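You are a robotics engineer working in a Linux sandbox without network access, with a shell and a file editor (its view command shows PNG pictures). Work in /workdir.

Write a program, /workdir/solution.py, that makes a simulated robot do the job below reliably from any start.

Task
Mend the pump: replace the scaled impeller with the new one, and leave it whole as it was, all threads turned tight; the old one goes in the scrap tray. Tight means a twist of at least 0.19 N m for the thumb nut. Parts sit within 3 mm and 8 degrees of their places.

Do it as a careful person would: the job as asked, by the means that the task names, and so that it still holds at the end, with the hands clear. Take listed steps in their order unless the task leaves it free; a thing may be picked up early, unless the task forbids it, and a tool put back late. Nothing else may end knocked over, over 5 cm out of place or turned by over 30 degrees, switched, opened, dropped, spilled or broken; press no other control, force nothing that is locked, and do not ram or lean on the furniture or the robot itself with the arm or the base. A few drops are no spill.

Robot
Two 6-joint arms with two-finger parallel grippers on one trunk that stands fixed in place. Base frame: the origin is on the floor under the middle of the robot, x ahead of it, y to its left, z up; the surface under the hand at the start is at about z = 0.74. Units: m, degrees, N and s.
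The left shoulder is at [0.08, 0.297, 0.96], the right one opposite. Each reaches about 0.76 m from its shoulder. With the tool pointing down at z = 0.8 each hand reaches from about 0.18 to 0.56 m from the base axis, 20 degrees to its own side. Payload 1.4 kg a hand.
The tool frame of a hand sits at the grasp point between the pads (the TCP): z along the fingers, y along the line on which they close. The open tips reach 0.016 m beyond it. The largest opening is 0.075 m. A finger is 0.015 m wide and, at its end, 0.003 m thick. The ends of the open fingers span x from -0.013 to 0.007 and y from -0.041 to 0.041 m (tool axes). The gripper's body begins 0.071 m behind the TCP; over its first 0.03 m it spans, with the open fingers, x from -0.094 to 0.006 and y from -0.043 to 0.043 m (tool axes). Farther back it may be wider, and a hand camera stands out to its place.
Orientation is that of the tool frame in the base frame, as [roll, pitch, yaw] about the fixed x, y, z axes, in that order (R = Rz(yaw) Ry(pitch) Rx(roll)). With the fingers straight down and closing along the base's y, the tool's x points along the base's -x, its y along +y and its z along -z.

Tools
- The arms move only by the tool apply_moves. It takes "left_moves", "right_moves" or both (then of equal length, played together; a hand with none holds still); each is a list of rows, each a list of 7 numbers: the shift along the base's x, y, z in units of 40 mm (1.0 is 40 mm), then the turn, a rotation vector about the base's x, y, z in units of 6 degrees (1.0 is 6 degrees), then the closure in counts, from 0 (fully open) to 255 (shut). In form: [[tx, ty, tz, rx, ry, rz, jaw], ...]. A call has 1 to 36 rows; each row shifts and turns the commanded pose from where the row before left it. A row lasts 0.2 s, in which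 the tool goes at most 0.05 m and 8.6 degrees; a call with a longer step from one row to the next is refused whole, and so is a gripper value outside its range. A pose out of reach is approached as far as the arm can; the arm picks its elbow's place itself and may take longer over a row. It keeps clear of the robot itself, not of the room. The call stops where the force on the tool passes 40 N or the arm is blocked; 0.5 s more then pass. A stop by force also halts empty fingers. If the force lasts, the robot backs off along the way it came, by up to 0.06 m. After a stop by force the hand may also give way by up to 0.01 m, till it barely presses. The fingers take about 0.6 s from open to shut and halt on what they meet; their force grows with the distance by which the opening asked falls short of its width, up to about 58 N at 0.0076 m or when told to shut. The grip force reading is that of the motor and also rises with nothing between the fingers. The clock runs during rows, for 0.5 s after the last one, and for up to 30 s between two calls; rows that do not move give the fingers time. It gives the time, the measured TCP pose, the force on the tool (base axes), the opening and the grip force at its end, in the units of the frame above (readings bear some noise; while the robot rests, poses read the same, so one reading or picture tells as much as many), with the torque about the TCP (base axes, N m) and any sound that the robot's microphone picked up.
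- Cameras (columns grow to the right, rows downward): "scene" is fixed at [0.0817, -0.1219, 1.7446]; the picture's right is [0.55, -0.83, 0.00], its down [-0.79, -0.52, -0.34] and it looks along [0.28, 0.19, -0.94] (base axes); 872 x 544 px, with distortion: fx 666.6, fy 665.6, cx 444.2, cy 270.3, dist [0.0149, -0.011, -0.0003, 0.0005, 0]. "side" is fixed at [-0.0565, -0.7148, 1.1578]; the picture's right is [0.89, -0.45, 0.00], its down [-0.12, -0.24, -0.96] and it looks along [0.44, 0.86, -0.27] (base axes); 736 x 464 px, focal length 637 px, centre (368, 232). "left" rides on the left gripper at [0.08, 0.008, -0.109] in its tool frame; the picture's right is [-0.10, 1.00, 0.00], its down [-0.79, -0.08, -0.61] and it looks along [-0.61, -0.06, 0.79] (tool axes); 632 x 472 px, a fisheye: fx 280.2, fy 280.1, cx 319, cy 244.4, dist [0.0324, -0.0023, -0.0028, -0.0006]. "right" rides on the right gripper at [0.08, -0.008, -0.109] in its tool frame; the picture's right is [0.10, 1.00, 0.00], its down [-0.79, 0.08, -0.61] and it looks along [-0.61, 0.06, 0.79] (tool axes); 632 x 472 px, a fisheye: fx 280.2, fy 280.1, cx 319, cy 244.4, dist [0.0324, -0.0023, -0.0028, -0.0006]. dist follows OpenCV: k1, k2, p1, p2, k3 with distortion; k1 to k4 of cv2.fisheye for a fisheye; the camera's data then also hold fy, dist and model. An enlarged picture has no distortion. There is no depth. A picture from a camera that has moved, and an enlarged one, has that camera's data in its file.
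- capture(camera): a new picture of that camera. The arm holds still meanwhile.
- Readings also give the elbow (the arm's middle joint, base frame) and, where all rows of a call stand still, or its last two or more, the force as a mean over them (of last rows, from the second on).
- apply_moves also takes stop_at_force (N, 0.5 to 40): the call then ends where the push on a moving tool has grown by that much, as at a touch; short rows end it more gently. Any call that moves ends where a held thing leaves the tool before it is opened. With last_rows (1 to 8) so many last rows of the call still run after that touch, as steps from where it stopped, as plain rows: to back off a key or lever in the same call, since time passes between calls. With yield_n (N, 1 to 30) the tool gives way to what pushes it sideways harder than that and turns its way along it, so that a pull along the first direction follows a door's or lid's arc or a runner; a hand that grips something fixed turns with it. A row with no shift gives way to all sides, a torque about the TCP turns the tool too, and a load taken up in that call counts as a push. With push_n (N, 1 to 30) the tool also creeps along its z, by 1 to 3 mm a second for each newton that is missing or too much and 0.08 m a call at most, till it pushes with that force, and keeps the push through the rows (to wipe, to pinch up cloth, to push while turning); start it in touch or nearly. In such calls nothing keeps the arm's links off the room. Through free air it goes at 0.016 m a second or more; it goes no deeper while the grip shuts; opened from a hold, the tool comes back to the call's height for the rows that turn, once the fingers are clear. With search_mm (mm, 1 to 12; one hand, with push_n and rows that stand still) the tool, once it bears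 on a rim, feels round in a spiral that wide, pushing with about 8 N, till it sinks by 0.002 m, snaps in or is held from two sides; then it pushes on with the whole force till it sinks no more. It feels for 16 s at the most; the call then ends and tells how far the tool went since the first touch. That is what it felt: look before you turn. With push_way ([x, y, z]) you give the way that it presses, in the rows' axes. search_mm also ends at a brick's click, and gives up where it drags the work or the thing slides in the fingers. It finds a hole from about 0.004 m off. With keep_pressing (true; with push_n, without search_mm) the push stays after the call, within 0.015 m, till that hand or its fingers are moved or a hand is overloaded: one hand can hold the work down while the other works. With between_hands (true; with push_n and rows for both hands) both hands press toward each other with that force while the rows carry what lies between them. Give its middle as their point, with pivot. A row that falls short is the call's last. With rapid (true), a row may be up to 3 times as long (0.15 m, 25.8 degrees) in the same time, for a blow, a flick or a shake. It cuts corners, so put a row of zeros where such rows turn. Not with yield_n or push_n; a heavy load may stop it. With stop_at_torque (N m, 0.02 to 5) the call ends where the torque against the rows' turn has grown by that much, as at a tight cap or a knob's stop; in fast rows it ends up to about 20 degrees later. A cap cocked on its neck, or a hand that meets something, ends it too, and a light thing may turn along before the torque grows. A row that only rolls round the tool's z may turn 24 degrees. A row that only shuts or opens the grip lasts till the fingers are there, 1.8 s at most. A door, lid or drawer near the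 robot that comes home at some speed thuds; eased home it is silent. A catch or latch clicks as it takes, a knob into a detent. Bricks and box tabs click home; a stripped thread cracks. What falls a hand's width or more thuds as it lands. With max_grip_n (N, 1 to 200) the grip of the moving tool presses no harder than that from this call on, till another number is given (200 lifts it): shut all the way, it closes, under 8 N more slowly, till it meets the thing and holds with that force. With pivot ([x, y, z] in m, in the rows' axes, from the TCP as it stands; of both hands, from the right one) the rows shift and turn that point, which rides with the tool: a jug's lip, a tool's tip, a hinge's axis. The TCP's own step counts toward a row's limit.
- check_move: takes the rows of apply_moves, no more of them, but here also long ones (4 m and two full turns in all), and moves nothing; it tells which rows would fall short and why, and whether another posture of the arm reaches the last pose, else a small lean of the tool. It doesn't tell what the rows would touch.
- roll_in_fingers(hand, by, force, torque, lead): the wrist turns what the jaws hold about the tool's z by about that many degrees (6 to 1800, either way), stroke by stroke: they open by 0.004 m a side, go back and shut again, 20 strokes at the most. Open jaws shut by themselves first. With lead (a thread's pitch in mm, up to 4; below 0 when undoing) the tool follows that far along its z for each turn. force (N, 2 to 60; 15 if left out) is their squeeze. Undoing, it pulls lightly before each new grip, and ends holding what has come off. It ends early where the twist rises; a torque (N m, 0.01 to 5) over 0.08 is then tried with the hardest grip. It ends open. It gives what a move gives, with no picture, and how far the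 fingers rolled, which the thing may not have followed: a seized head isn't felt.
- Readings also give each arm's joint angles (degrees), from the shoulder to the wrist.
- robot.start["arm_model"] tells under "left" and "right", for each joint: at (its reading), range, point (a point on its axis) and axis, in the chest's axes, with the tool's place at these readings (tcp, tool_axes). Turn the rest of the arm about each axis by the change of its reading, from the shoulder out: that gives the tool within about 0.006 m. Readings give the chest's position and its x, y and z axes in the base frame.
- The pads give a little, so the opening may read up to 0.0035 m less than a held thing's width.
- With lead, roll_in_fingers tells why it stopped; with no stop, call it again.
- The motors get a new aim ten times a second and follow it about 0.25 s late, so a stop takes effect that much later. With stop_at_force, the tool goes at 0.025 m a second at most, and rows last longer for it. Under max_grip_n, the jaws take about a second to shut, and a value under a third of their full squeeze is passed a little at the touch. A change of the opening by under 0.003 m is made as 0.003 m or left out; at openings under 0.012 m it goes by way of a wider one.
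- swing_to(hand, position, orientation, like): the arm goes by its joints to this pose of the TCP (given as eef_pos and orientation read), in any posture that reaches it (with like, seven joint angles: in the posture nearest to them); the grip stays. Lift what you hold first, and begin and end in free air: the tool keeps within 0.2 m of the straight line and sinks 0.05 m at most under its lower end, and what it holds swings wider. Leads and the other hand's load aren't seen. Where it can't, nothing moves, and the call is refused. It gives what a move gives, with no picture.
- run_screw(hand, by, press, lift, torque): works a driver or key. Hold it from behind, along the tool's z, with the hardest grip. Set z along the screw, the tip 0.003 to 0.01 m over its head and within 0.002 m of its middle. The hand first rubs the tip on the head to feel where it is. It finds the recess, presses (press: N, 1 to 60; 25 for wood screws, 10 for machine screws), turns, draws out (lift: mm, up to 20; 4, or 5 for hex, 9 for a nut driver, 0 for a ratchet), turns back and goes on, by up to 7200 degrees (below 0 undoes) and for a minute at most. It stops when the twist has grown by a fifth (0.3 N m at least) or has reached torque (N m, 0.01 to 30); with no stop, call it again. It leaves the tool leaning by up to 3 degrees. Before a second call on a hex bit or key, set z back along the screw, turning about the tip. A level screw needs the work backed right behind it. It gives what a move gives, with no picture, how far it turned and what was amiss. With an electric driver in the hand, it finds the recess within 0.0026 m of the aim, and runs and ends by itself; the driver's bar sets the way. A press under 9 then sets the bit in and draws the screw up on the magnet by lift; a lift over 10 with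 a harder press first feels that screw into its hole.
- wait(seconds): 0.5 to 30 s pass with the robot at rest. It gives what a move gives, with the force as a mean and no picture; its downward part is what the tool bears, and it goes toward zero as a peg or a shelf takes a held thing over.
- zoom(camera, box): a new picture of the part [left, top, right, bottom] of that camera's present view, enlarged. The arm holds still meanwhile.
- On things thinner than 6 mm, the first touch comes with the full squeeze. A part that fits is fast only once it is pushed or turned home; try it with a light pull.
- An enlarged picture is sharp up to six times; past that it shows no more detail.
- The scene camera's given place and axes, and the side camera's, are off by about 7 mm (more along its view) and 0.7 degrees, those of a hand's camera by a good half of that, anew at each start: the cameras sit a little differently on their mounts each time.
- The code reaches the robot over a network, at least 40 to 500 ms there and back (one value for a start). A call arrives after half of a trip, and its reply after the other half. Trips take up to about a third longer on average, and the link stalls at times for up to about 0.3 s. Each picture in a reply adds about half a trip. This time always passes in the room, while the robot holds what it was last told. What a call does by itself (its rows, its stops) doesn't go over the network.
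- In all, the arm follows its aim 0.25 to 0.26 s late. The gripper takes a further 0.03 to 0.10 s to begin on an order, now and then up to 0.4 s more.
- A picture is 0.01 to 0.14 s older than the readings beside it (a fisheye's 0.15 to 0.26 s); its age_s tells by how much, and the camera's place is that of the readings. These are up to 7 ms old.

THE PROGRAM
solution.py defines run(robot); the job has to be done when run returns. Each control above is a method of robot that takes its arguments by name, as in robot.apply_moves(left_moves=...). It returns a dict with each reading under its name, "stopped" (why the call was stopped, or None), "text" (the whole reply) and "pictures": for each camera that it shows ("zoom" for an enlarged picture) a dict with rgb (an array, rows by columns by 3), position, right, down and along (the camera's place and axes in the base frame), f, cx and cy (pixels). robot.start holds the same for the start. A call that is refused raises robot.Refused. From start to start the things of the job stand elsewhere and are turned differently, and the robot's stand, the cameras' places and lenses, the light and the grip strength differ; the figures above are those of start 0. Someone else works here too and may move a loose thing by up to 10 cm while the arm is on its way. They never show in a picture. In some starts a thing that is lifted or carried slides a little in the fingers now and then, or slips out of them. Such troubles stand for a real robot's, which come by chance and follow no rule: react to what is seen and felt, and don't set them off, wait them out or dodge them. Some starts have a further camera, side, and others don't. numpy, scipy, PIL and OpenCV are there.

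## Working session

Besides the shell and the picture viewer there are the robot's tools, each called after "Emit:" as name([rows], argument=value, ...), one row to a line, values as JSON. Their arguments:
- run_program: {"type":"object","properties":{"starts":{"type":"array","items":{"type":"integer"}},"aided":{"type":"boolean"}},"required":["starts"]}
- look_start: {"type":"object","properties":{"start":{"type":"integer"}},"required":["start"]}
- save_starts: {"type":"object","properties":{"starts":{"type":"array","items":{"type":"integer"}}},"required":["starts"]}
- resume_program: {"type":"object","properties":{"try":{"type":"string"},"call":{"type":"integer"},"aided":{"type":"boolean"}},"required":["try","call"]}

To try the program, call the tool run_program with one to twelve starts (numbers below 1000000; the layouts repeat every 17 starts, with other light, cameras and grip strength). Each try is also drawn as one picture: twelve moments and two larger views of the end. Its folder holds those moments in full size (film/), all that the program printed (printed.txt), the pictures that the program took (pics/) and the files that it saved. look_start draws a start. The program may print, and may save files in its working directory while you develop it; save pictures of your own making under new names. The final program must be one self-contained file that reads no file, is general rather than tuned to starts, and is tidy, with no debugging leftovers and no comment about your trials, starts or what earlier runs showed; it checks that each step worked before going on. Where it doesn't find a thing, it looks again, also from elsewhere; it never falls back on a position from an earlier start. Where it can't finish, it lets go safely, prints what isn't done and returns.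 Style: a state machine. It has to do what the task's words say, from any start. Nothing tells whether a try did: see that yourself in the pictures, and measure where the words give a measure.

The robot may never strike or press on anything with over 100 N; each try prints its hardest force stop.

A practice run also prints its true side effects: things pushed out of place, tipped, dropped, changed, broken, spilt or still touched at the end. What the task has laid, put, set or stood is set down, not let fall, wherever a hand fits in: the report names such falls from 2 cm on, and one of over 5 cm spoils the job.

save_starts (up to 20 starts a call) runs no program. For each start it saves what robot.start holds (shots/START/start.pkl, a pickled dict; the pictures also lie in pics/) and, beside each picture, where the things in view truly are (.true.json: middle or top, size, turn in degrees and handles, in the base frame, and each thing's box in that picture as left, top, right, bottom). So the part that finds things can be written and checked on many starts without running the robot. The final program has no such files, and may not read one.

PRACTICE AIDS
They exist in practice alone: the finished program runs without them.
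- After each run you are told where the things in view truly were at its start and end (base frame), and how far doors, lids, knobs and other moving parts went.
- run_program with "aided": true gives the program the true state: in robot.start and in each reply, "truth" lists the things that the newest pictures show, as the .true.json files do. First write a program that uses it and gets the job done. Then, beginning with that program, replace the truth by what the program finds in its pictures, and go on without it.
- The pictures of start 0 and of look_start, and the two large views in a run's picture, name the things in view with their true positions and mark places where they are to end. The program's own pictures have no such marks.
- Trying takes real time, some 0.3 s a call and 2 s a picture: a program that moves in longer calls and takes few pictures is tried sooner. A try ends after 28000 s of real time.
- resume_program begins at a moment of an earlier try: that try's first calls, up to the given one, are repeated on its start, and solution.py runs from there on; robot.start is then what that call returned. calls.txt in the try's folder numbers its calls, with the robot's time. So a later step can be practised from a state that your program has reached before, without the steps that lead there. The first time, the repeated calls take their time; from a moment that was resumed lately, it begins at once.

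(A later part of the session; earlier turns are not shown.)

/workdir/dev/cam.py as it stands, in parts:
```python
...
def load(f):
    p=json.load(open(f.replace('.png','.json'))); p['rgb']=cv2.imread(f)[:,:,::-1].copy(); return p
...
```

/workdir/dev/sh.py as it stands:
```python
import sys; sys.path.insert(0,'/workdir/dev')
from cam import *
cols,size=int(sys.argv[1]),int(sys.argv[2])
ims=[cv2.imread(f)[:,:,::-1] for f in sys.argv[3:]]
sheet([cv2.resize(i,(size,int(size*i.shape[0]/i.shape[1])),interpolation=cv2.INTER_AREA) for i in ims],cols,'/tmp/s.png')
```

```bash
cd /workdir
python3 -c "
import pickle,numpy as np,json
for n,name,kw,r in pickle.load(open('runs/018_start0/calls.pkl','rb')):
    if 'heard' in r: print(n,r['heard'])
for s in range(17):
    S=pickle.load(open(f'shots/{s}/start.pkl','rb')); p=S['pictures']['scene']
    T={t['name']:t for t in json.load(open(f'shots/{s}/pics/000_scene.true.json'))['things']}
    print(s,np.round(p['position'],2),np.round(p['along'],2),np.round(p['right'],1),round(p['f']),p['rgb'].shape[:2],'side' in S['pictures'],np.round(S['left_eef_pos'],2),np.round(S['right_eef_pos'],2),T.get('leaflet',{}).get('centre'),T.get('leaflet',{}).get('yaw'))
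"; python3 dev/sh.py 2 736 shots/0/pics/000_side.png runs/018_start0/film/$(ls runs/018_start0/film | tail -1); ls runs/018_start0/film
```

```text
445 thud
0 [ 0.08 -0.12  1.74] [ 0.28  0.19 -0.94] [ 0.6 -0.8  0. ] 667 (544, 872) True [0.3  0.26 1.03] [ 0.4  -0.3   0.88] [0.672, 0.006, 0.873] -92.0
1 [0.44 0.07 1.82] [-0.02 -0.21 -0.98] [-1.   0.1  0. ] 736 (544, 872) True [0.31 0.3  1.02] [ 0.27 -0.19  1.03] None None
2 [0.4  0.08 1.77] [-0.01 -0.15 -0.99] [-1.   0.1  0. ] 736 (544, 872) True [0.29 0.16 1.03] [ 0.3  -0.15  1.03] None None
3 [0.39 0.14 1.73] [-0.02 -0.19 -0.98] [-1.   0.1  0. ] 736 (544, 872) True [0.26 0.1  1.03] [ 0.3  -0.15  1.03] None None
4 [ 0.2  -0.14  1.77] [ 0.23 -0.02 -0.97] [-0.1 -1.   0. ] 736 (544, 872) True [0.25 0.12 1.03] [ 0.26 -0.46  1.02] None None
5 [ 0.6  -0.15  1.68] [-0.2   0.22 -0.95] [0.7 0.7 0. ] 572 (544, 872) True [0.3  0.14 1.03] [ 0.3  -0.15  1.03] None None
6 [ 0.23 -0.35  1.74] [ 0.22  0.38 -0.9 ] [ 0.9 -0.5  0. ] 736 (544, 872) True [0.25 0.11 1.03] [ 0.26 -0.46  1.02] None None
7 [0.6  0.02 1.68] [-0.22 -0.15 -0.96] [-0.6  0.8  0. ] 652 (544, 872) True [0.26 0.08 1.03] [ 0.3  -0.15  1.03] [0.698, -0.112, 0.873] -100.0
8 [ 0.08 -0.18  1.7 ] [ 0.35  0.24 -0.9 ] [ 0.6 -0.8  0. ] 736 (544, 872) True [0.32 0.24 1.03] [ 0.4  -0.3   0.88] [0.663, -0.016, 0.873] -87.0
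9 [0.55 0.07 1.73] [-0.16 -0.17 -0.97] [-0.7  0.7  0. ] 545 (544, 872) True [0.25 0.09 1.03] [ 0.29 -0.16  1.03] None None
10 [-0.    0.24  2.03] [ 0.32 -0.29 -0.9 ] [-0.7 -0.7  0. ] 736 (544, 872) True [0.31 0.3  1.03] [ 0.27 -0.19  1.03] None None
11 [ 0.21 -0.    1.74] [ 0.2  -0.01 -0.98] [-0. -1.  0.] 586 (544, 872) True [0.25 0.1  1.03] [ 0.29 -0.17  1.03] None None
12 [ 0.1  -0.17  1.7 ] [ 0.27  0.12 -0.95] [ 0.4 -0.9  0. ] 574 (544, 872) True [0.26 0.1  1.03] [ 0.27 -0.19  1.03] None None
13 [ 0.63 -0.06  1.68] [-0.33  0.01 -0.94] [0. 1. 0.] 729 (544, 872) True [0.26 0.08 1.03] [ 0.32 -0.23  1.03] [0.657, -0.073, 0.873] -83.0
14 [ 0.22 -0.07  1.74] [ 0.23  0.17 -0.96] [ 0.6 -0.8  0. ] 736 (544, 872) True [0.33 0.26 1.03] [ 0.4  -0.3   0.88] None None
15 [0.46 0.16 1.69] [-0.12 -0.16 -0.98] [-0.8  0.6  0. ] 676 (544, 872) True [0.26 0.08 1.03] [ 0.25 -0.1   1.03] None None
16 [ 0.56 -0.14  1.7 ] [-0.16  0.2  -0.97] [0.8 0.6 0. ] 594 (544, 872) True [0.31 0.14 1.03] [ 0.26 -0.1   1.03] None None
00_491s.png
01_491s.png
02_517s.png
03_517s.png
04_544s.png
05_544s.png
06_575s.png
07_575s.png
08_606s.png
09_606s.png
10_634s.png
11_634s.png
```

View /tmp/s.png

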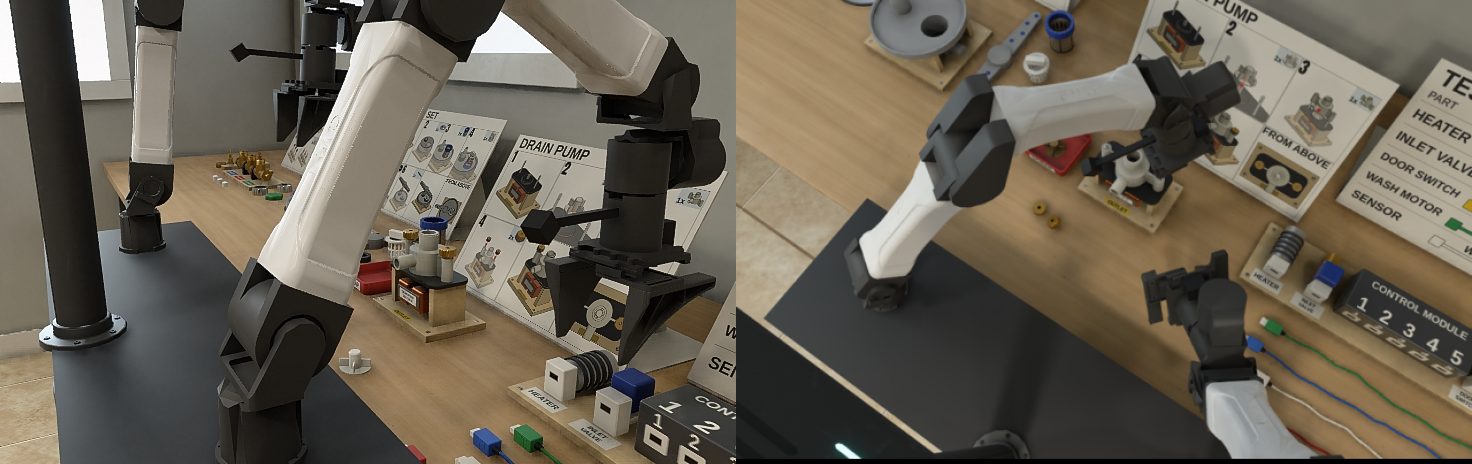

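```bash
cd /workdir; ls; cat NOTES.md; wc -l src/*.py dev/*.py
```

```text
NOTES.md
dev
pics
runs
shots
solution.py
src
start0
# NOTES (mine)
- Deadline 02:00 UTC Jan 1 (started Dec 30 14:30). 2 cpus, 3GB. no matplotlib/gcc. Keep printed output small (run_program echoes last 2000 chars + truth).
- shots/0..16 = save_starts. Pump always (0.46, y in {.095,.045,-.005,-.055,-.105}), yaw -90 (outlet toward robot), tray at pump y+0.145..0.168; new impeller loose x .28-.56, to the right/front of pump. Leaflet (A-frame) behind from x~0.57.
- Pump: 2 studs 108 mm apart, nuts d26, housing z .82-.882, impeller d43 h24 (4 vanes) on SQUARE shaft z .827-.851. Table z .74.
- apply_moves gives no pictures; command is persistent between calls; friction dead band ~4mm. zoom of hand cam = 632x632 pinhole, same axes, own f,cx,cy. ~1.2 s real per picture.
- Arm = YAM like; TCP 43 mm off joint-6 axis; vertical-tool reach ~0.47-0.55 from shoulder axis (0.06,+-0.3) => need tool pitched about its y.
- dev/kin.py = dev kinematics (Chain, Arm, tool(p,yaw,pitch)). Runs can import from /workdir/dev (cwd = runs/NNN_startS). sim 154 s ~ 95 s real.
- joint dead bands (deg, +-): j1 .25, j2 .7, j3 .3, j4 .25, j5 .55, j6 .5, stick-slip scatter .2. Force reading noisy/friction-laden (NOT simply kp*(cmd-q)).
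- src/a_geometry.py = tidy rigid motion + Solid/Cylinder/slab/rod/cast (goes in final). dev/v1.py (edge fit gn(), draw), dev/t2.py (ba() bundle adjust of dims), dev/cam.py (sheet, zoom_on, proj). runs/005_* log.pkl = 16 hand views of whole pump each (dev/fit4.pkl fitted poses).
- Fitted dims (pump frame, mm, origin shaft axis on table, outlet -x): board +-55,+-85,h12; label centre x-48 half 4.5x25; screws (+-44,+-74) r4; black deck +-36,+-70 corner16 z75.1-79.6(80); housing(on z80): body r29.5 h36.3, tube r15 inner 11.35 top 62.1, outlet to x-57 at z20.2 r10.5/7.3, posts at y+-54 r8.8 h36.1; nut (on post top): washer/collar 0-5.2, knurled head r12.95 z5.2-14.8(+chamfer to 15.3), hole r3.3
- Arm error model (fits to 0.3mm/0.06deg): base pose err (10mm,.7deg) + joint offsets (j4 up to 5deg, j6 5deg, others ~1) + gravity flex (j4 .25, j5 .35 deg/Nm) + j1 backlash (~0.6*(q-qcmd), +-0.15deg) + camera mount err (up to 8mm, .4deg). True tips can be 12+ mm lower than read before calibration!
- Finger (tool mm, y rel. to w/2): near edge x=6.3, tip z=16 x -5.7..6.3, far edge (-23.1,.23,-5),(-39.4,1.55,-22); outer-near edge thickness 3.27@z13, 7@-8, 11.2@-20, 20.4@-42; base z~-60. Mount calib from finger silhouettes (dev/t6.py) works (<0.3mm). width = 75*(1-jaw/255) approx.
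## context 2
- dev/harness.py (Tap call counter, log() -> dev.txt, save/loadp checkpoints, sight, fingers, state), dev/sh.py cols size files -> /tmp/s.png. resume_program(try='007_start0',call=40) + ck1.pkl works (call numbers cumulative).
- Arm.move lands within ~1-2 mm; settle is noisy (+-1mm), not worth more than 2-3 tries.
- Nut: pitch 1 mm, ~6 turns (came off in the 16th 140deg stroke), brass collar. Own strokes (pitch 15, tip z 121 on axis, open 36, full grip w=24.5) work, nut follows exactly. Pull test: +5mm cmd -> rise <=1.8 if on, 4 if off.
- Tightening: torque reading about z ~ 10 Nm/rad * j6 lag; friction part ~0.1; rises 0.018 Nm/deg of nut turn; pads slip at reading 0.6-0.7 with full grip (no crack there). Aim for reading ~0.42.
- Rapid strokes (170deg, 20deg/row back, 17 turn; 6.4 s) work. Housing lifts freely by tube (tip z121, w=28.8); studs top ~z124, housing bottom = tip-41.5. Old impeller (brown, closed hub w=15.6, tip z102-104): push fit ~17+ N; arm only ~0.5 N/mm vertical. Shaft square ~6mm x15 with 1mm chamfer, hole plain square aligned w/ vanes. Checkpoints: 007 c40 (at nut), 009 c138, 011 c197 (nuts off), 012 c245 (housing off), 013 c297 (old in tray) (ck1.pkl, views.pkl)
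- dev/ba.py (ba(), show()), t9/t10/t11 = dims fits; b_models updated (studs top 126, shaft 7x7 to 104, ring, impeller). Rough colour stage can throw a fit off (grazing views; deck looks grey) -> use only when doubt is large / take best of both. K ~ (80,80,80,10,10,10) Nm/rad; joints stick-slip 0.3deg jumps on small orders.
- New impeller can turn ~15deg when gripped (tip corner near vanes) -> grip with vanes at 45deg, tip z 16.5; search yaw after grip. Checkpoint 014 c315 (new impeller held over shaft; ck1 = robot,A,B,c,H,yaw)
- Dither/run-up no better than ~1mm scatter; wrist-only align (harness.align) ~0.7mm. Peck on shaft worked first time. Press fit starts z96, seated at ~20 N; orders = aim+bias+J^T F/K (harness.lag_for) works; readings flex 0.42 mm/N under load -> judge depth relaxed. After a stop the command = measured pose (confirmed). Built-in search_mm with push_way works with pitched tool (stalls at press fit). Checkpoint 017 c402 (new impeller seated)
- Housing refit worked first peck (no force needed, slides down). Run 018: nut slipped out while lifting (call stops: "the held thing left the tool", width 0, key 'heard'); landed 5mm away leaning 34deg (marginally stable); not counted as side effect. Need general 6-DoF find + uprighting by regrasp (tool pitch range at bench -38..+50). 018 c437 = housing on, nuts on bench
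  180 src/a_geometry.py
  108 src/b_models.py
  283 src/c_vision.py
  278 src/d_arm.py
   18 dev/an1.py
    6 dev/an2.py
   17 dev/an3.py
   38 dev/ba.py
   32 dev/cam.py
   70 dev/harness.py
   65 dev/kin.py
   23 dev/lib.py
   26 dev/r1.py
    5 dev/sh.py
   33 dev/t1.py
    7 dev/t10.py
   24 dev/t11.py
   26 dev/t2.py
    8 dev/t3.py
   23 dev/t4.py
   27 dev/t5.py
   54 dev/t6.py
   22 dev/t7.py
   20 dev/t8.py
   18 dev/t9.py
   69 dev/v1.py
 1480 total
```

```bash
cd /workdir; cat src/a_geometry.py src/b_models.py
```

```text
import cv2
import numpy as np
from scipy.spatial import ConvexHull
from scipy.spatial.transform import Rotation

MM = 0.001
DEG = np.pi / 180
X, Y, Z = np.eye(3)


# ---------------------------------------------------------------- rigid motions

def turn(vector):
    return cv2.Rodrigues(np.asarray(vector, float))[0]


def turn_vector(matrix):
    return Rotation.from_matrix(matrix).as_rotvec()


def pose(position=(0, 0, 0), axes=None):
    result = np.eye(4)
    result[:3, 3] = position
    if axes is not None:
        result[:3, :3] = axes
    return result


def upright(position, yaw=0.0):
    return pose(position, turn(Z * yaw))


def inverse(frame):
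    return pose(-frame[:3, :3].T @ frame[:3, 3], frame[:3, :3].T)


def apply(frame, points):
    return np.asarray(points) @ frame[:3, :3].T + frame[:3, 3]


def nudged(frame, step):
    """The frame shifted by step[:3] and turned about its own origin by step[3:]."""
    return pose(frame[:3, 3] + step[:3], turn(step[3:]) @ frame[:3, :3])


def shifted(frame, shift):
    return pose(frame[:3, 3] + shift, frame[:3, :3])


def difference(frame, other):
    """The step that nudges other into frame."""
    return np.r_[frame[:3, 3] - other[:3, 3], turn_vector(frame[:3, :3] @ other[:3, :3].T)]


def heading(frame):
    return np.arctan2(frame[1, 0], frame[0, 0])


def lean(frame):
    return np.arccos(np.clip(frame[2, 2], -1, 1))


def wrap(angle, period=2 * np.pi):
    return (angle + period / 2) % period - period / 2


def norm(vectors):
    return np.linalg.norm(vectors, axis=-1)


def unit(vectors):
    return vectors / np.maximum(norm(vectors), 1e-12)[..., None]


def around(count):
    angles = (np.arange(count) + 0.5) * 2 * np.pi / count
    return np.c_[np.cos(angles), np.sin(angles)]


# ---------------------------------------------------------------- solids

class Solid:
    """A convex body of one colour. trust weighs its outline in a fit."""

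    def __init__(self, corners, colour, trust=1.0, edges=()):
        self.colour, self.trust = colour, trust
        self.corners = np.asarray(corners, float)
        self.planes = np.unique(ConvexHull(self.corners).equations.round(7), axis=0)
        self.edges = edges

    def hit(self, eye, rays):
        """How far along each ray the body is met; infinite where it is missed."""
        slope = rays @ self.planes[:, :3].T
        reach = -(self.planes[:, :3] @ eye + self.planes[:, 3]) / np.where(slope == 0, 1e-12, slope)
        enter = np.where(slope < 0, reach, -np.inf).max(axis=1)
        leave = np.where(slope >= 0, reach, np.inf).min(axis=1)
        return np.where((enter < leave) & (enter > 0), enter, np.inf)

    def outline(self, eye):
        """Points on the edges, and the edges' directions there."""
        points, directions = [np.empty((0, 3))], [np.empty((0, 3))]
        for first, second, count in self.edges:
            start, end = self.corners[first], self.corners[second]
            points.append(start + np.outer((np.arange(count) + 0.5) / count, end - start))
            directions.append(np.tile(unit(end - start), (count, 1)))
        return np.vstack(points), np.vstack(directions)


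class Cylinder:
    """A round body that begins at foot and runs along one of the part's axes."""

    def __init__(self, foot, length, radius, colour, trust=1.0, axis=2, count=40):
        self.colour, self.trust = colour, trust
        self.foot, self.length, self.radius = np.asarray(foot, float), length, radius
        self.axis, self.across = np.eye(3)[axis], np.delete(np.eye(3), axis, axis=0)
        self.count = count
        rim = self.foot + radius * around(12) @ self.across
        self.corners = np.vstack([rim, rim + length * self.axis])

    def hit(self, eye, rays):
        centre, flat = self.across @ (eye - self.foot), rays @ self.across.T
        square, half = np.maximum((flat ** 2).sum(axis=1), 1e-12), flat @ centre
        gap = half ** 2 - square * (centre @ centre - self.radius ** 2)
        root = np.sqrt(np.maximum(gap, 0))
        slope, level = rays @ self.axis + 1e-12, self.axis @ (eye - self.foot)
        ends = np.array([-level / slope, (self.length - level) / slope])
        enter = np.maximum((-half - root) / square, ends.min(axis=0))
        leave = np.minimum((-half + root) / square, ends.max(axis=0))
        return np.where((gap > 0) & (enter < leave) & (enter > 0), enter, np.inf)

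    def outline(self, eye):
        spokes = around(self.count) @ self.across
        rim, tangents = self.foot + self.radius * spokes, np.cross(self.axis, spokes)
        if self.length < MM:
            return rim + self.length * self.axis, tangents
        points, directions = [rim, rim + self.length * self.axis], [tangents, tangents]
        toward = self.across.T @ self.across @ (eye - self.foot)
        cosine = min(self.radius / max(norm(toward), 1e-9), 1.0)
        count = self.count // 3
        heights = np.outer((np.arange(count) + 0.5) / count * self.length, self.axis)
        for sine in np.array([-1, 1]) * np.sqrt(1 - cosine ** 2):
            spoke = cosine * unit(toward) + sine * np.cross(self.axis, unit(toward))
            points.append(self.foot + self.radius * spoke + heights)
            directions.append(np.tile(self.axis, (count, 1)))
        return np.vstack(points), np.vstack(directions)


def slab(centre, half, heights, colour, trust=1.0, corner=0.0, spacing=3.0):
    """A plate with square or rounded corners, given in millimetres."""
    steps = np.linspace(0, np.pi / 2, 7) if corner else np.zeros(1)
    ring = np.array([
        np.add(centre, np.multiply(signs, np.subtract(half, corner)))
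        + corner * np.array([np.cos(angle + k * np.pi / 2), np.sin(angle + k * np.pi / 2)])
        for k, signs in enumerate([(1, 1), (-1, 1), (-1, -1), (1, -1)]) for angle in steps])
    size = len(ring)
    corners = np.vstack([np.c_[ring, np.full(size, height)] for height in heights])
    pairs = [(size + k, size + (k + 1) % size) for k in range(size)]
    if heights[1] - heights[0] > 1:
        pairs += [(k, (k + 1) % size) for k in range(size)]
        pairs += [] if corner else [(k, size + k) for k in range(size)]
    edges = [(a, b, max(1, round(norm(corners[a] - corners[b]) / spacing))) for a, b in pairs]
    return Solid(corners * MM, colour, trust, edges)


def rod(foot, length, radius, colour, trust=1.0, axis=2, count=40):
    """A cylinder given in millimetres."""
    return Cylinder(np.multiply(foot, MM), length * MM, radius * MM, colour, trust, axis, count)


def cast(bodies, eye, rays):
    """Distance and colour of what each ray meets first. bodies holds (solids, pose) pairs."""
    depth, colour = np.full(len(rays), np.inf), np.full(len(rays), "", "U8")
    for solids, frame in bodies:
        local_eye, local_rays = apply(inverse(frame), eye), rays @ frame[:3, :3]
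        for solid in solids:
            reach = solid.hit(local_eye, local_rays)
            nearer = reach < depth
            depth[nearer], colour[nearer] = reach[nearer], solid.colour
    return depth, colour


# ---------------------------------------------------------------- the pump and its parts
# All places are in the pump's frame: its origin is on the bench under the shaft, z is up,
# the outlet points along -x. A part's origin is the middle of its underside.

STUD_Y = 54.0
STUD_TOP = 126.0
DECK = 80.0
POST = 36.1
SEAT = 87.0
SHAFT_TOP = 104.0

STAND = [
    slab((0, 0), (54.8, 84.8), (0, 11.9), "wood", 0.3, spacing=5),
    slab((-47.9, 0), (4.5, 24.9), (11.9, 12.1), "brass"),
    slab((0, 0), (35.9, 70.0), (74.8, 79.7), "black", corner=16),
    slab((0, 0), (30, 66), (12, 75), "", 0),
    slab((0, 0), (37, 33), (20, 66), "", 0),
    *[rod((43.9 * a, 73.9 * b, 11.9), 0.3, 4, "white", count=12) for a in (-1, 1) for b in (-1, 1)],
    *[rod((0, STUD_Y * side, DECK), 45.3, 2.87, "steel", count=24) for side in (-1, 1)],
    rod((0, 0, 81.4), 2.8, 24.9, "red", count=60),
    rod((0, 0, DECK), 7, 22.5, "black", 0),
    slab((0, 0), (3.5, 3.5), (SEAT, 102.5), "steel", spacing=1.5),
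    slab((0, 0), (2.5, 2.5), (103.9, SHAFT_TOP), "steel", spacing=1.5),
]
HOUSING = [
    rod((0, 0, 0), 36.0, 29.55, "white", count=60),
    rod((0, 0, 36.0), 26.0, 15.0, "white"),
    rod((0, 0, 62.0), 0.1, 11.35, ""),
    rod((-57, 0, 20.0), 37, 10.55, "white", axis=0),
    rod((-57.1, 0, 20.0), 0.1, 7.3, "", axis=0, count=20),
    slab((0, 0), (1.9, 50), (0, 33.5), "white", 0.3),
    *[rod((0, STUD_Y * side, 0), POST, 9.0, "white") for side in (-1, 1)],
    *[rod((0, STUD_Y * side, POST), 0.1, 3.42, "", 2.0, count=16) for side in (-1, 1)],
]
NUT = [
    rod((0, 0, 0), 5.2, 7, "brass", 0.5),
    rod((0, 0, 5.2), 9.55, 12.95, "brass", count=48),
    rod((0, 0, 14.75), 0.55, 12.05, "brass", 0.5),
    rod((0, 0, 15.3), 0.1, 3.35, "", 2.0, count=16),
]


def impeller(colour):
    return [
        rod((0, 0, 0), 1.9, 21.55, colour, count=60),
        rod((0, 0, 1.9), 20.8, 8.53, colour),
        rod((0, 0, 24.1), 0.1, 7.1, colour, 0.5),
        slab((0, 0), (21.2, 1.1), (1.9, 13.2), colour, spacing=1.5),
        slab((0, 0), (1.1, 21.2), (1.9, 13.2), colour, spacing=1.5),
    ]


def tray(half=50.0, wall=2.6, height=24.8):
    middle = half - wall / 2
    return [slab((0, 0), (half - 1, half - 1), (0, 4), "red", 0, corner=9)] + [
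        slab(centre, size, (0, height), "red", spacing=4) for centre, size in (
            ((middle, 0), (wall / 2, half - 8)), ((-middle, 0), (wall / 2, half - 8)),
            ((0, middle), (half - 8, wall / 2)), ((0, -middle), (half - 8, wall / 2)))]


# ---------------------------------------------------------------- the gripper, in tool axes

TIP = np.array([0.3, 0, 16]) * MM
WIDEST = 75 * MM
FINGER_SECTIONS = [
    # z, far x, inner y, outer y at the near edge
    (15.6, -5.9, 0.0, 2.8), (-5, -23.1, 0.25, 6.5), (-22, -39.4, 1.55, 12.0), (-58, -85.0, 2.5, 24.0)]
FINGER_EDGES = [
    # the two ends, the number of points, and whether the edge shows from inside or outside
    ((-5.67, 0, 16), (-23.11, 0.23, -5), 14, "inner"),
    ((-23.11, 0.23, -5), (-39.43, 1.55, -22), 10, "inner"),
    ((-4.17, 0, 16), (4.5, 0, 16), 6, "inner"),
    ((6.3, 3.27, 13), (6.3, 6.99, -8), 16, "outer"),
    ((6.3, 11.19, -20), (6.3, 20.4, -42), 14, "outer"),
    ((6.3, 0.2, 15.21), (6.3, 1.2, 15.21), 5, "end"),
]
GRIPPER_BODY = [slab((-44, 0), (50, 52), (-101, -60), "black", 0)]


def finger_solids(side):
    rings = [[(x, side * y, z) for x in (6.3, far) for y in (inner, outer)]
             for z, far, inner, outer in FINGER_SECTIONS]
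    return [Solid(np.array(a + b) * MM, "finger", 0) for a, b in zip(rings, rings[1:])]


FINGERS = {side: finger_solids(side) for side in (-1, 1)}


def gripper(tool, width):
    """The gripper as (solids, pose) pairs."""
    return [(GRIPPER_BODY, tool)] + [
        (FINGERS[side], tool @ pose(Y * side * width / 2)) for side in (-1, 1)]


def finger_outline(width, eye):
    """Points and directions of the finger edges that stand out against the background."""
    points, directions = [], []
    for side in (-1, 1):
        aside = width / 2 - side * eye[1]
        for start, end, count, kind in FINGER_EDGES:
            if (kind == "inner" and aside < 8 * MM) or (kind == "outer" and aside > 40 * MM):
                continue
            line = np.linspace(start, end, 2 * count + 1)[1::2] * MM + Y * width / 2
            points.append(line * (1, side, 1))
            directions.append(np.tile(unit(np.subtract(end, start) * (1, side, 1)), (count, 1)))
    return np.vstack(points), np.vstack(directions)
```

```bash
cd /workdir; cat src/c_vision.py
```

```text
# ---------------------------------------------------------------- pictures

# Mean and spread of each colour, as the logarithms of brightness, red / green and
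# green / blue, counted from the bench top's.
COLOURS = {
    "wood": ((0.0, -0.01, 0.01), (0.50, 0.06, 0.09)),
    "black": ((-1.2, -0.18, -0.27), (0.40, 0.10, 0.12)),
    "white": ((0.15, -0.17, -0.23), (0.45, 0.06, 0.08)),
    "brass": ((-0.35, 0.08, 0.60), (0.55, 0.14, 0.24)),
    "red": ((-0.65, 0.85, -0.25), (0.50, 0.35, 0.20)),
}


def tints(rgb):
    logs = np.log(cv2.GaussianBlur(rgb.astype(np.float32), (0, 0), 0.8) + 6)
    return np.stack([logs.mean(axis=-1), logs[..., 0] - logs[..., 1], logs[..., 1] - logs[..., 2]], -1)


def camera_pose(picture):
    axes = np.array([picture["right"], picture["down"], picture["along"]]).T
    return pose(picture["position"], Rotation.from_matrix(axes).as_matrix())


def sample(image, pixels):
    """Bilinear values of an image at an array of (column, row) pairs."""
    flat = (pixels.reshape(-1, 2) - 0.5).astype(np.float32)
    grid = np.resize(flat, (len(flat) // 1024 + 1, 1024, 2))
    values = cv2.remap(image, grid, None, cv2.INTER_LINEAR, borderMode=cv2.BORDER_REPLICATE)
    return values.reshape(-1, *image.shape[2:])[:len(flat)].reshape(pixels.shape[:-1] + image.shape[2:])


class View:
    """A picture, the pose of its camera, and the colour that the bench has in that camera."""

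    def __init__(self, picture, frame, bench=None):
        self.picture, self.frame, self.bench = picture, frame, bench
        self.size = np.array(picture["rgb"].shape[1::-1])
        self.smooth = cv2.GaussianBlur(picture["rgb"].astype(np.float32), (0, 0), 0.8)
        self.shares = None

    @property
    def eye(self):
        return self.frame[:3, 3]

    def project(self, points):
        picture = self.picture
        x, y, z = np.moveaxis((np.asarray(points) - self.eye) @ self.frame[:3, :3], -1, 0)
        if picture.get("model") == "fisheye":
            off_axis = np.hypot(x, y) + 1e-12
            angle = np.arctan2(off_axis, z)
            scale = angle * np.polyval([*picture["dist"][::-1], 1], angle ** 2) / off_axis
            x, y = x * scale, y * scale
        else:
            x, y = x / np.maximum(z, MM), y / np.maximum(z, MM)
            if picture.get("model") == "radial":
                k1, k2, p1, p2, k3 = picture["dist"]
                square = np.minimum(x * x + y * y, 2)
                scale = np.polyval([k3, k2, k1, 1], square)
                x, y = (x * scale + 2 * p1 * x * y + p2 * (square + 2 * x * x),
                        y * scale + 2 * p2 * x * y + p1 * (square + 2 * y * y))
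        return np.stack([picture["cx"] + picture["f"] * x,
                         picture["cy"] + picture.get("fy", picture["f"]) * y], -1)

    def contains(self, pixels, border=4):
        return ((pixels > border) & (pixels < self.size - border)).all(axis=-1)

    def pixels_per_metre(self, point):
        along = unit(point - self.eye)
        across = unit(np.cross(along, self.frame[:3, 1]))
        return norm(self.project(point + MM * across) - self.project(point)) / MM

    def share(self, colour):
        """For each pixel, how likely it is to show that colour."""
        if self.shares is None:
            tint = tints(self.picture["rgb"]) - self.bench
            odds = {name: np.exp(-0.5 * (((tint - mean) / spread) ** 2).sum(axis=-1))
                    for name, (mean, spread) in COLOURS.items()}
            total = sum(odds.values()) + 0.01
            self.shares = {name: (odd / total).astype(np.float32) for name, odd in odds.items()}
        return self.shares[colour]

    def bench_colour(self, points):
        """The commonest warm colour among these points on the bench."""
        pixels = self.project(points)
        tint = sample(tints(self.picture["rgb"]), pixels[self.contains(pixels)])
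        return np.median(tint[tint[:, 1] + tint[:, 2] > 0.3], axis=0)

    def box_round(self, centre, radius):
        along = unit(centre - self.eye)
        across = unit(np.cross(along, self.frame[:3, 1]))
        pixels = self.project(centre + radius * around(12) @ np.array([across, np.cross(along, across)]))
        low = np.clip(pixels.min(axis=0), 0, self.size - 40)
        return [int(v) for v in (*low, *np.clip(pixels.max(axis=0), low + 40, self.size))]


# ---------------------------------------------------------------- fitting a model to pictures

class Edges:
    """Points of an outline, and the steps in colour that a picture has across each of them."""

    def __init__(self, view, points, directions, trust, reach, sides=()):
        self.view, self.points, self.trust = view, points, trust
        self.pixels = view.project(points)
        along = unit(view.project(points + 0.1 * MM * directions) - self.pixels)
        self.across = along[:, ::-1] * (-1, 1)
        steps = np.arange(-int(reach) - 2, int(reach) + 3.0)
        line = self.pixels[:, None] + steps[:, None] * self.across[:, None]
        profile = sum(sample(view.smooth, line + k * along[:, None]) for k in (-1.5, 0, 1.5)) / 3
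        slope = norm(profile[:, 2:] - profile[:, :-2]) / 2
        before, peak, after = slope[:, :-2], slope[:, 1:-1], slope[:, 2:]
        self.offsets = steps[2:-2] + np.clip(
            (before - after) / 2 / np.minimum(before - 2 * peak + after, -1e-6), -0.5, 0.5)
        self.strength = np.where((peak > before) & (peak >= after) & (peak > 1.2), np.minimum(peak, 25), 0)
        for sign, colours in zip((1, -1), sides):
            for colour in COLOURS.keys() & set(colours):
                chosen = colours == colour
                beside = line[chosen, 2:-2] + 3 * sign * self.across[chosen, None]
                self.strength[chosen] *= 0.3 + 0.7 * sample(view.share(colour), beside)

    def match(self, points, tolerance):
        """Distance in pixels from each moved point to its edge, and the weight that it gets."""
        moved = ((self.view.project(points) - self.pixels) * self.across).sum(axis=1)
        misses = self.offsets - moved[:, None]
        best = (np.sqrt(self.strength) * np.exp(-0.5 * (misses / tolerance) ** 2)).argmax(axis=1)
        rows = np.arange(len(points))
        miss, strength = misses[rows, best], self.strength[rows, best]
        return miss, np.minimum(strength / 6, 1) / (1 + (miss / tolerance / 0.6) ** 2) ** 2

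    def slopes(self, points, pivot):
        """Pixels across the edge for each part of a small motion about the pivot."""
        pixels = self.view.project(points)
        shift = np.array([((self.view.project(points + 1e-5 * axis) - pixels) * self.across).sum(axis=1)
                          for axis in (X, Y, Z)]).T / 1e-5
        return np.hstack([shift, np.cross(points - pivot, shift)])


def model_edges(view, solids, frame, others, reach):
    """The edges of a model that this view can see."""
    eye, scene = view.eye, [(solids, frame), *others]
    outlines = [(solid, *solid.outline(apply(inverse(frame), eye))) for solid in solids if solid.trust]
    points = apply(frame, np.vstack([outline[1] for outline in outlines]))
    directions = np.vstack([outline[2] for outline in outlines]) @ frame[:3, :3].T
    trust = np.concatenate([np.full(len(outline[1]), outline[0].trust) for outline in outlines])
    distance, rays = norm(points - eye), unit(points - eye)
    aside = unit(np.cross(rays, directions)) * (
        2.0 / view.pixels_per_metre(points.mean(axis=0)) / norm(points.mean(axis=0) - eye))
    depth, colour = cast(scene, eye, unit(np.vstack([rays + aside, rays - aside, rays + aside / 20, rays - aside / 20])))
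    depth, colour = depth.reshape(4, -1) - distance, colour.reshape(4, -1)
    cover = cast(others, eye, unit(np.vstack([rays + 2.5 * aside, rays - 2.5 * aside])))[0].reshape(2, -1)
    seen = ((depth[2:].max(axis=0) > -0.5 * MM) & (depth[:2].min(axis=0) > -12 * MM)
            & (cover.min(axis=0) > distance - 3 * MM) & view.contains(view.project(points)))
    trust = trust * np.where(colour[0] != colour[1], 1, np.where(depth[:2].max(axis=0) > 3 * MM, 0.5, 0.25))
    return Edges(view, points[seen], directions[seen], trust[seen], reach, colour[:2, seen])


def about(pivot, step):
    """A motion that turns about the pivot and shifts."""
    return nudged(pose(pivot), step) @ pose(-pivot)


class Fit:
    """A model's pose, how well its edges agree with the pictures, and the pose's information."""

    def __init__(self, frame, score=0.0, information=None, points=0.0):
        self.frame, self.score, self.information, self.points = frame, score, information, points


def fit_edges(views, edges_at, guess, spread, pivot, start=None, ranges=(3.0, 1.5, 0.8)):
    """Moves a model until its edges lie on those of the pictures, holding it near the guess.

    edges_at(view, frame, reach) gives the model's edges; ranges are search widths in mm.
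    """
    prior = np.diag(1 / np.square(spread)) if np.ndim(spread) == 1 else np.linalg.inv(spread)
    frame = guess if start is None else start
    handle = inverse(guess) @ pose(pivot)
    for width in ranges:
        reaches = [max(width * MM * view.pixels_per_metre(frame[:3, 3] + 0.01 * Z), 2 + 1.5 * width)
                   for view in views]
        found = [edges_at(view, frame, reach) for view, reach in zip(views, reaches)]
        motion = np.eye(4)
        for _ in range(5):
            centre = (motion @ frame @ handle)[:3, 3]
            information, pull = np.zeros((6, 6)), np.zeros(6)
            agreeing = total = 0.0
            for edges, reach in zip(found, reaches):
                points = apply(motion, edges.points)
                miss, weight = edges.match(points, 0.4 * reach)
                slopes = edges.slopes(points, centre)
                weighted = slopes.T * weight * edges.trust / (0.4 * reach) ** 2
                information, pull = information + weighted @ slopes, pull + weighted @ miss
                agreeing += edges.trust @ ((np.abs(miss) < 0.45 * reach) & (weight > 0.06))
                total += edges.trust.sum()
            astray = difference(motion @ frame @ handle, pose(pivot))
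            motion = about(centre, np.linalg.solve(information + prior, pull - prior @ astray)) @ motion
        frame = motion @ frame
    return Fit(frame, agreeing / max(total, 1e-6), information, total)


def colour_spots(view, solids, frame, others, across=26):
    """Visible points on a model and just round it, their colours, and +1 on it or -1 beside it."""
    corners = apply(frame, np.vstack([solid.corners for solid in solids]))
    centre = (corners.min(axis=0) + corners.max(axis=0)) / 2
    along = unit(centre - view.eye)
    right = unit(np.cross(along, view.frame[:3, 1]))
    axes = np.array([right, np.cross(along, right)])
    flat = (corners - view.eye) @ axes.T / ((corners - view.eye) @ along)[:, None]
    border = 0.15 * np.ptp(flat, axis=0).mean()
    grid = np.meshgrid(*np.linspace(flat.min(axis=0) - border, flat.max(axis=0) + border, across).T)
    rays = unit(along + np.stack(grid, -1).reshape(-1, 2) @ axes)
    depth, colour = cast([(solids, frame)], view.eye, rays)
    cover, backdrop = cast(others, view.eye, rays)
    on = np.isfinite(depth)
    names = [name for name in colour[on] if name in COLOURS and name != "wood"]
    main = max(sorted(set(names)), key=names.count) if names else "wood"
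    near = cv2.dilate(on.reshape(across, across).astype(np.uint8), np.ones((5, 5), np.uint8)).ravel() > 0
    depth = np.where(on, depth, norm(centre - view.eye))
    keep = near & (cover > depth) & np.where(on, np.isin(colour, list(COLOURS)), backdrop != main)
    weight = np.where(on, np.where(colour == "wood", 0.2, 1.0), -0.5)
    return (view.eye + rays * depth[:, None])[keep], np.where(on, colour, main)[keep], weight[keep]


def colour_agreement(view, spots, motions):
    """For each motion of the spots, how well the picture's colours suit them: -1 to 1."""
    points, colours, weight = spots
    pixels = view.project(np.einsum("kij,nj->kni", motions[:, :3, :3], points) + motions[:, None, :3, 3])
    share = np.zeros(pixels.shape[:2])
    for colour in set(colours):
        share[:, colours == colour] = sample(view.share(colour), pixels[:, colours == colour])
    inside = view.contains(pixels, 1)
    seen = np.maximum(inside @ np.abs(weight), 0.6 * np.abs(weight).sum() + 1e-6)
    return ((2 * share - 1) * inside) @ weight / seen


def fit_colours(views, solids, guess, spread, pivot, others, rounds=8):
    """A rough pose, from a shrinking random search for the one that best suits the colours."""
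    spots = [colour_spots(view, solids, guess, others, 20 + 2 * len(solids)) for view in views]
    random = np.random.default_rng(0)
    covariance = np.diag(np.square(spread)) if np.ndim(spread) == 1 else spread
    prior, mean = np.linalg.inv(covariance), np.zeros(6)
    for count in [500] + [150] * rounds:
        steps = random.multivariate_normal(mean, covariance, count)
        motions = np.tile(np.eye(4), (count, 1, 1))
        motions[:, :3, :3] = Rotation.from_rotvec(steps[:, 3:]).as_matrix()
        motions[:, :3, 3] = pivot + steps[:, :3] - motions[:, :3, :3] @ pivot
        merit = sum(colour_agreement(view, spot, motions) for view, spot in zip(views, spots))
        best = steps[np.argsort(merit - 0.003 * ((steps @ prior) * steps).sum(axis=1))[-15:]]
        covariance = 0.3 * covariance + 0.7 * (best - mean).T @ (best - mean) / len(best)
        mean = best.mean(axis=0)
    return about(pivot, mean) @ guess


def locate(views, solids, guess, spread, others=(), pivot=None, rough=True):
    """The pose of a model near a guess: by colours first if rough, and then by edges."""
    pivot = guess[:3, 3] if pivot is None else pivot
    start = fit_colours(views, solids, guess, spread, pivot, others) if rough else guess
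    return fit_edges(views, lambda view, frame, reach: model_edges(view, solids, frame, others, reach),
                     guess, spread, pivot, start, (3.0, 2.0, 1.2, 0.7))


def locate_fingers(views, widths):
    """The pose of the tool in views that are given in its own supposed frame."""
    def edges_at(view, frame, reach):
        points, directions = finger_outline(widths[views.index(view)], view.eye)
        points = apply(frame, points)
        seen = view.contains(view.project(points))
        return Edges(view, points[seen], directions[seen] @ frame[:3, :3].T, np.ones(seen.sum()), reach)

    random = np.random.default_rng(0)
    mean, covariance = np.zeros(3), np.eye(3) * (5 * MM) ** 2
    for count in [600] + [150] * 5:
        shifts, contrast = random.multivariate_normal(mean, covariance, count), 0
        for view in views:
            edges = edges_at(view, np.eye(4), 1)
            pixels = view.project(edges.points + shifts[:, None])
            contrast += np.abs(sample(view.share("black"), pixels + 4 * edges.across)
                               - sample(view.share("black"), pixels - 4 * edges.across)).sum(axis=1)
        best = shifts[np.argsort(contrast)[-12:]]
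        covariance = 0.2 * covariance + 0.8 * (best - mean).T @ (best - mean) / len(best)
        mean = best.mean(axis=0)
    return fit_edges(views, edges_at, np.eye(4), [5 * MM] * 3 + [0.3 * DEG] * 3, views[0].eye,
                     pose(mean), (2.0, 1.0, 0.5))
```

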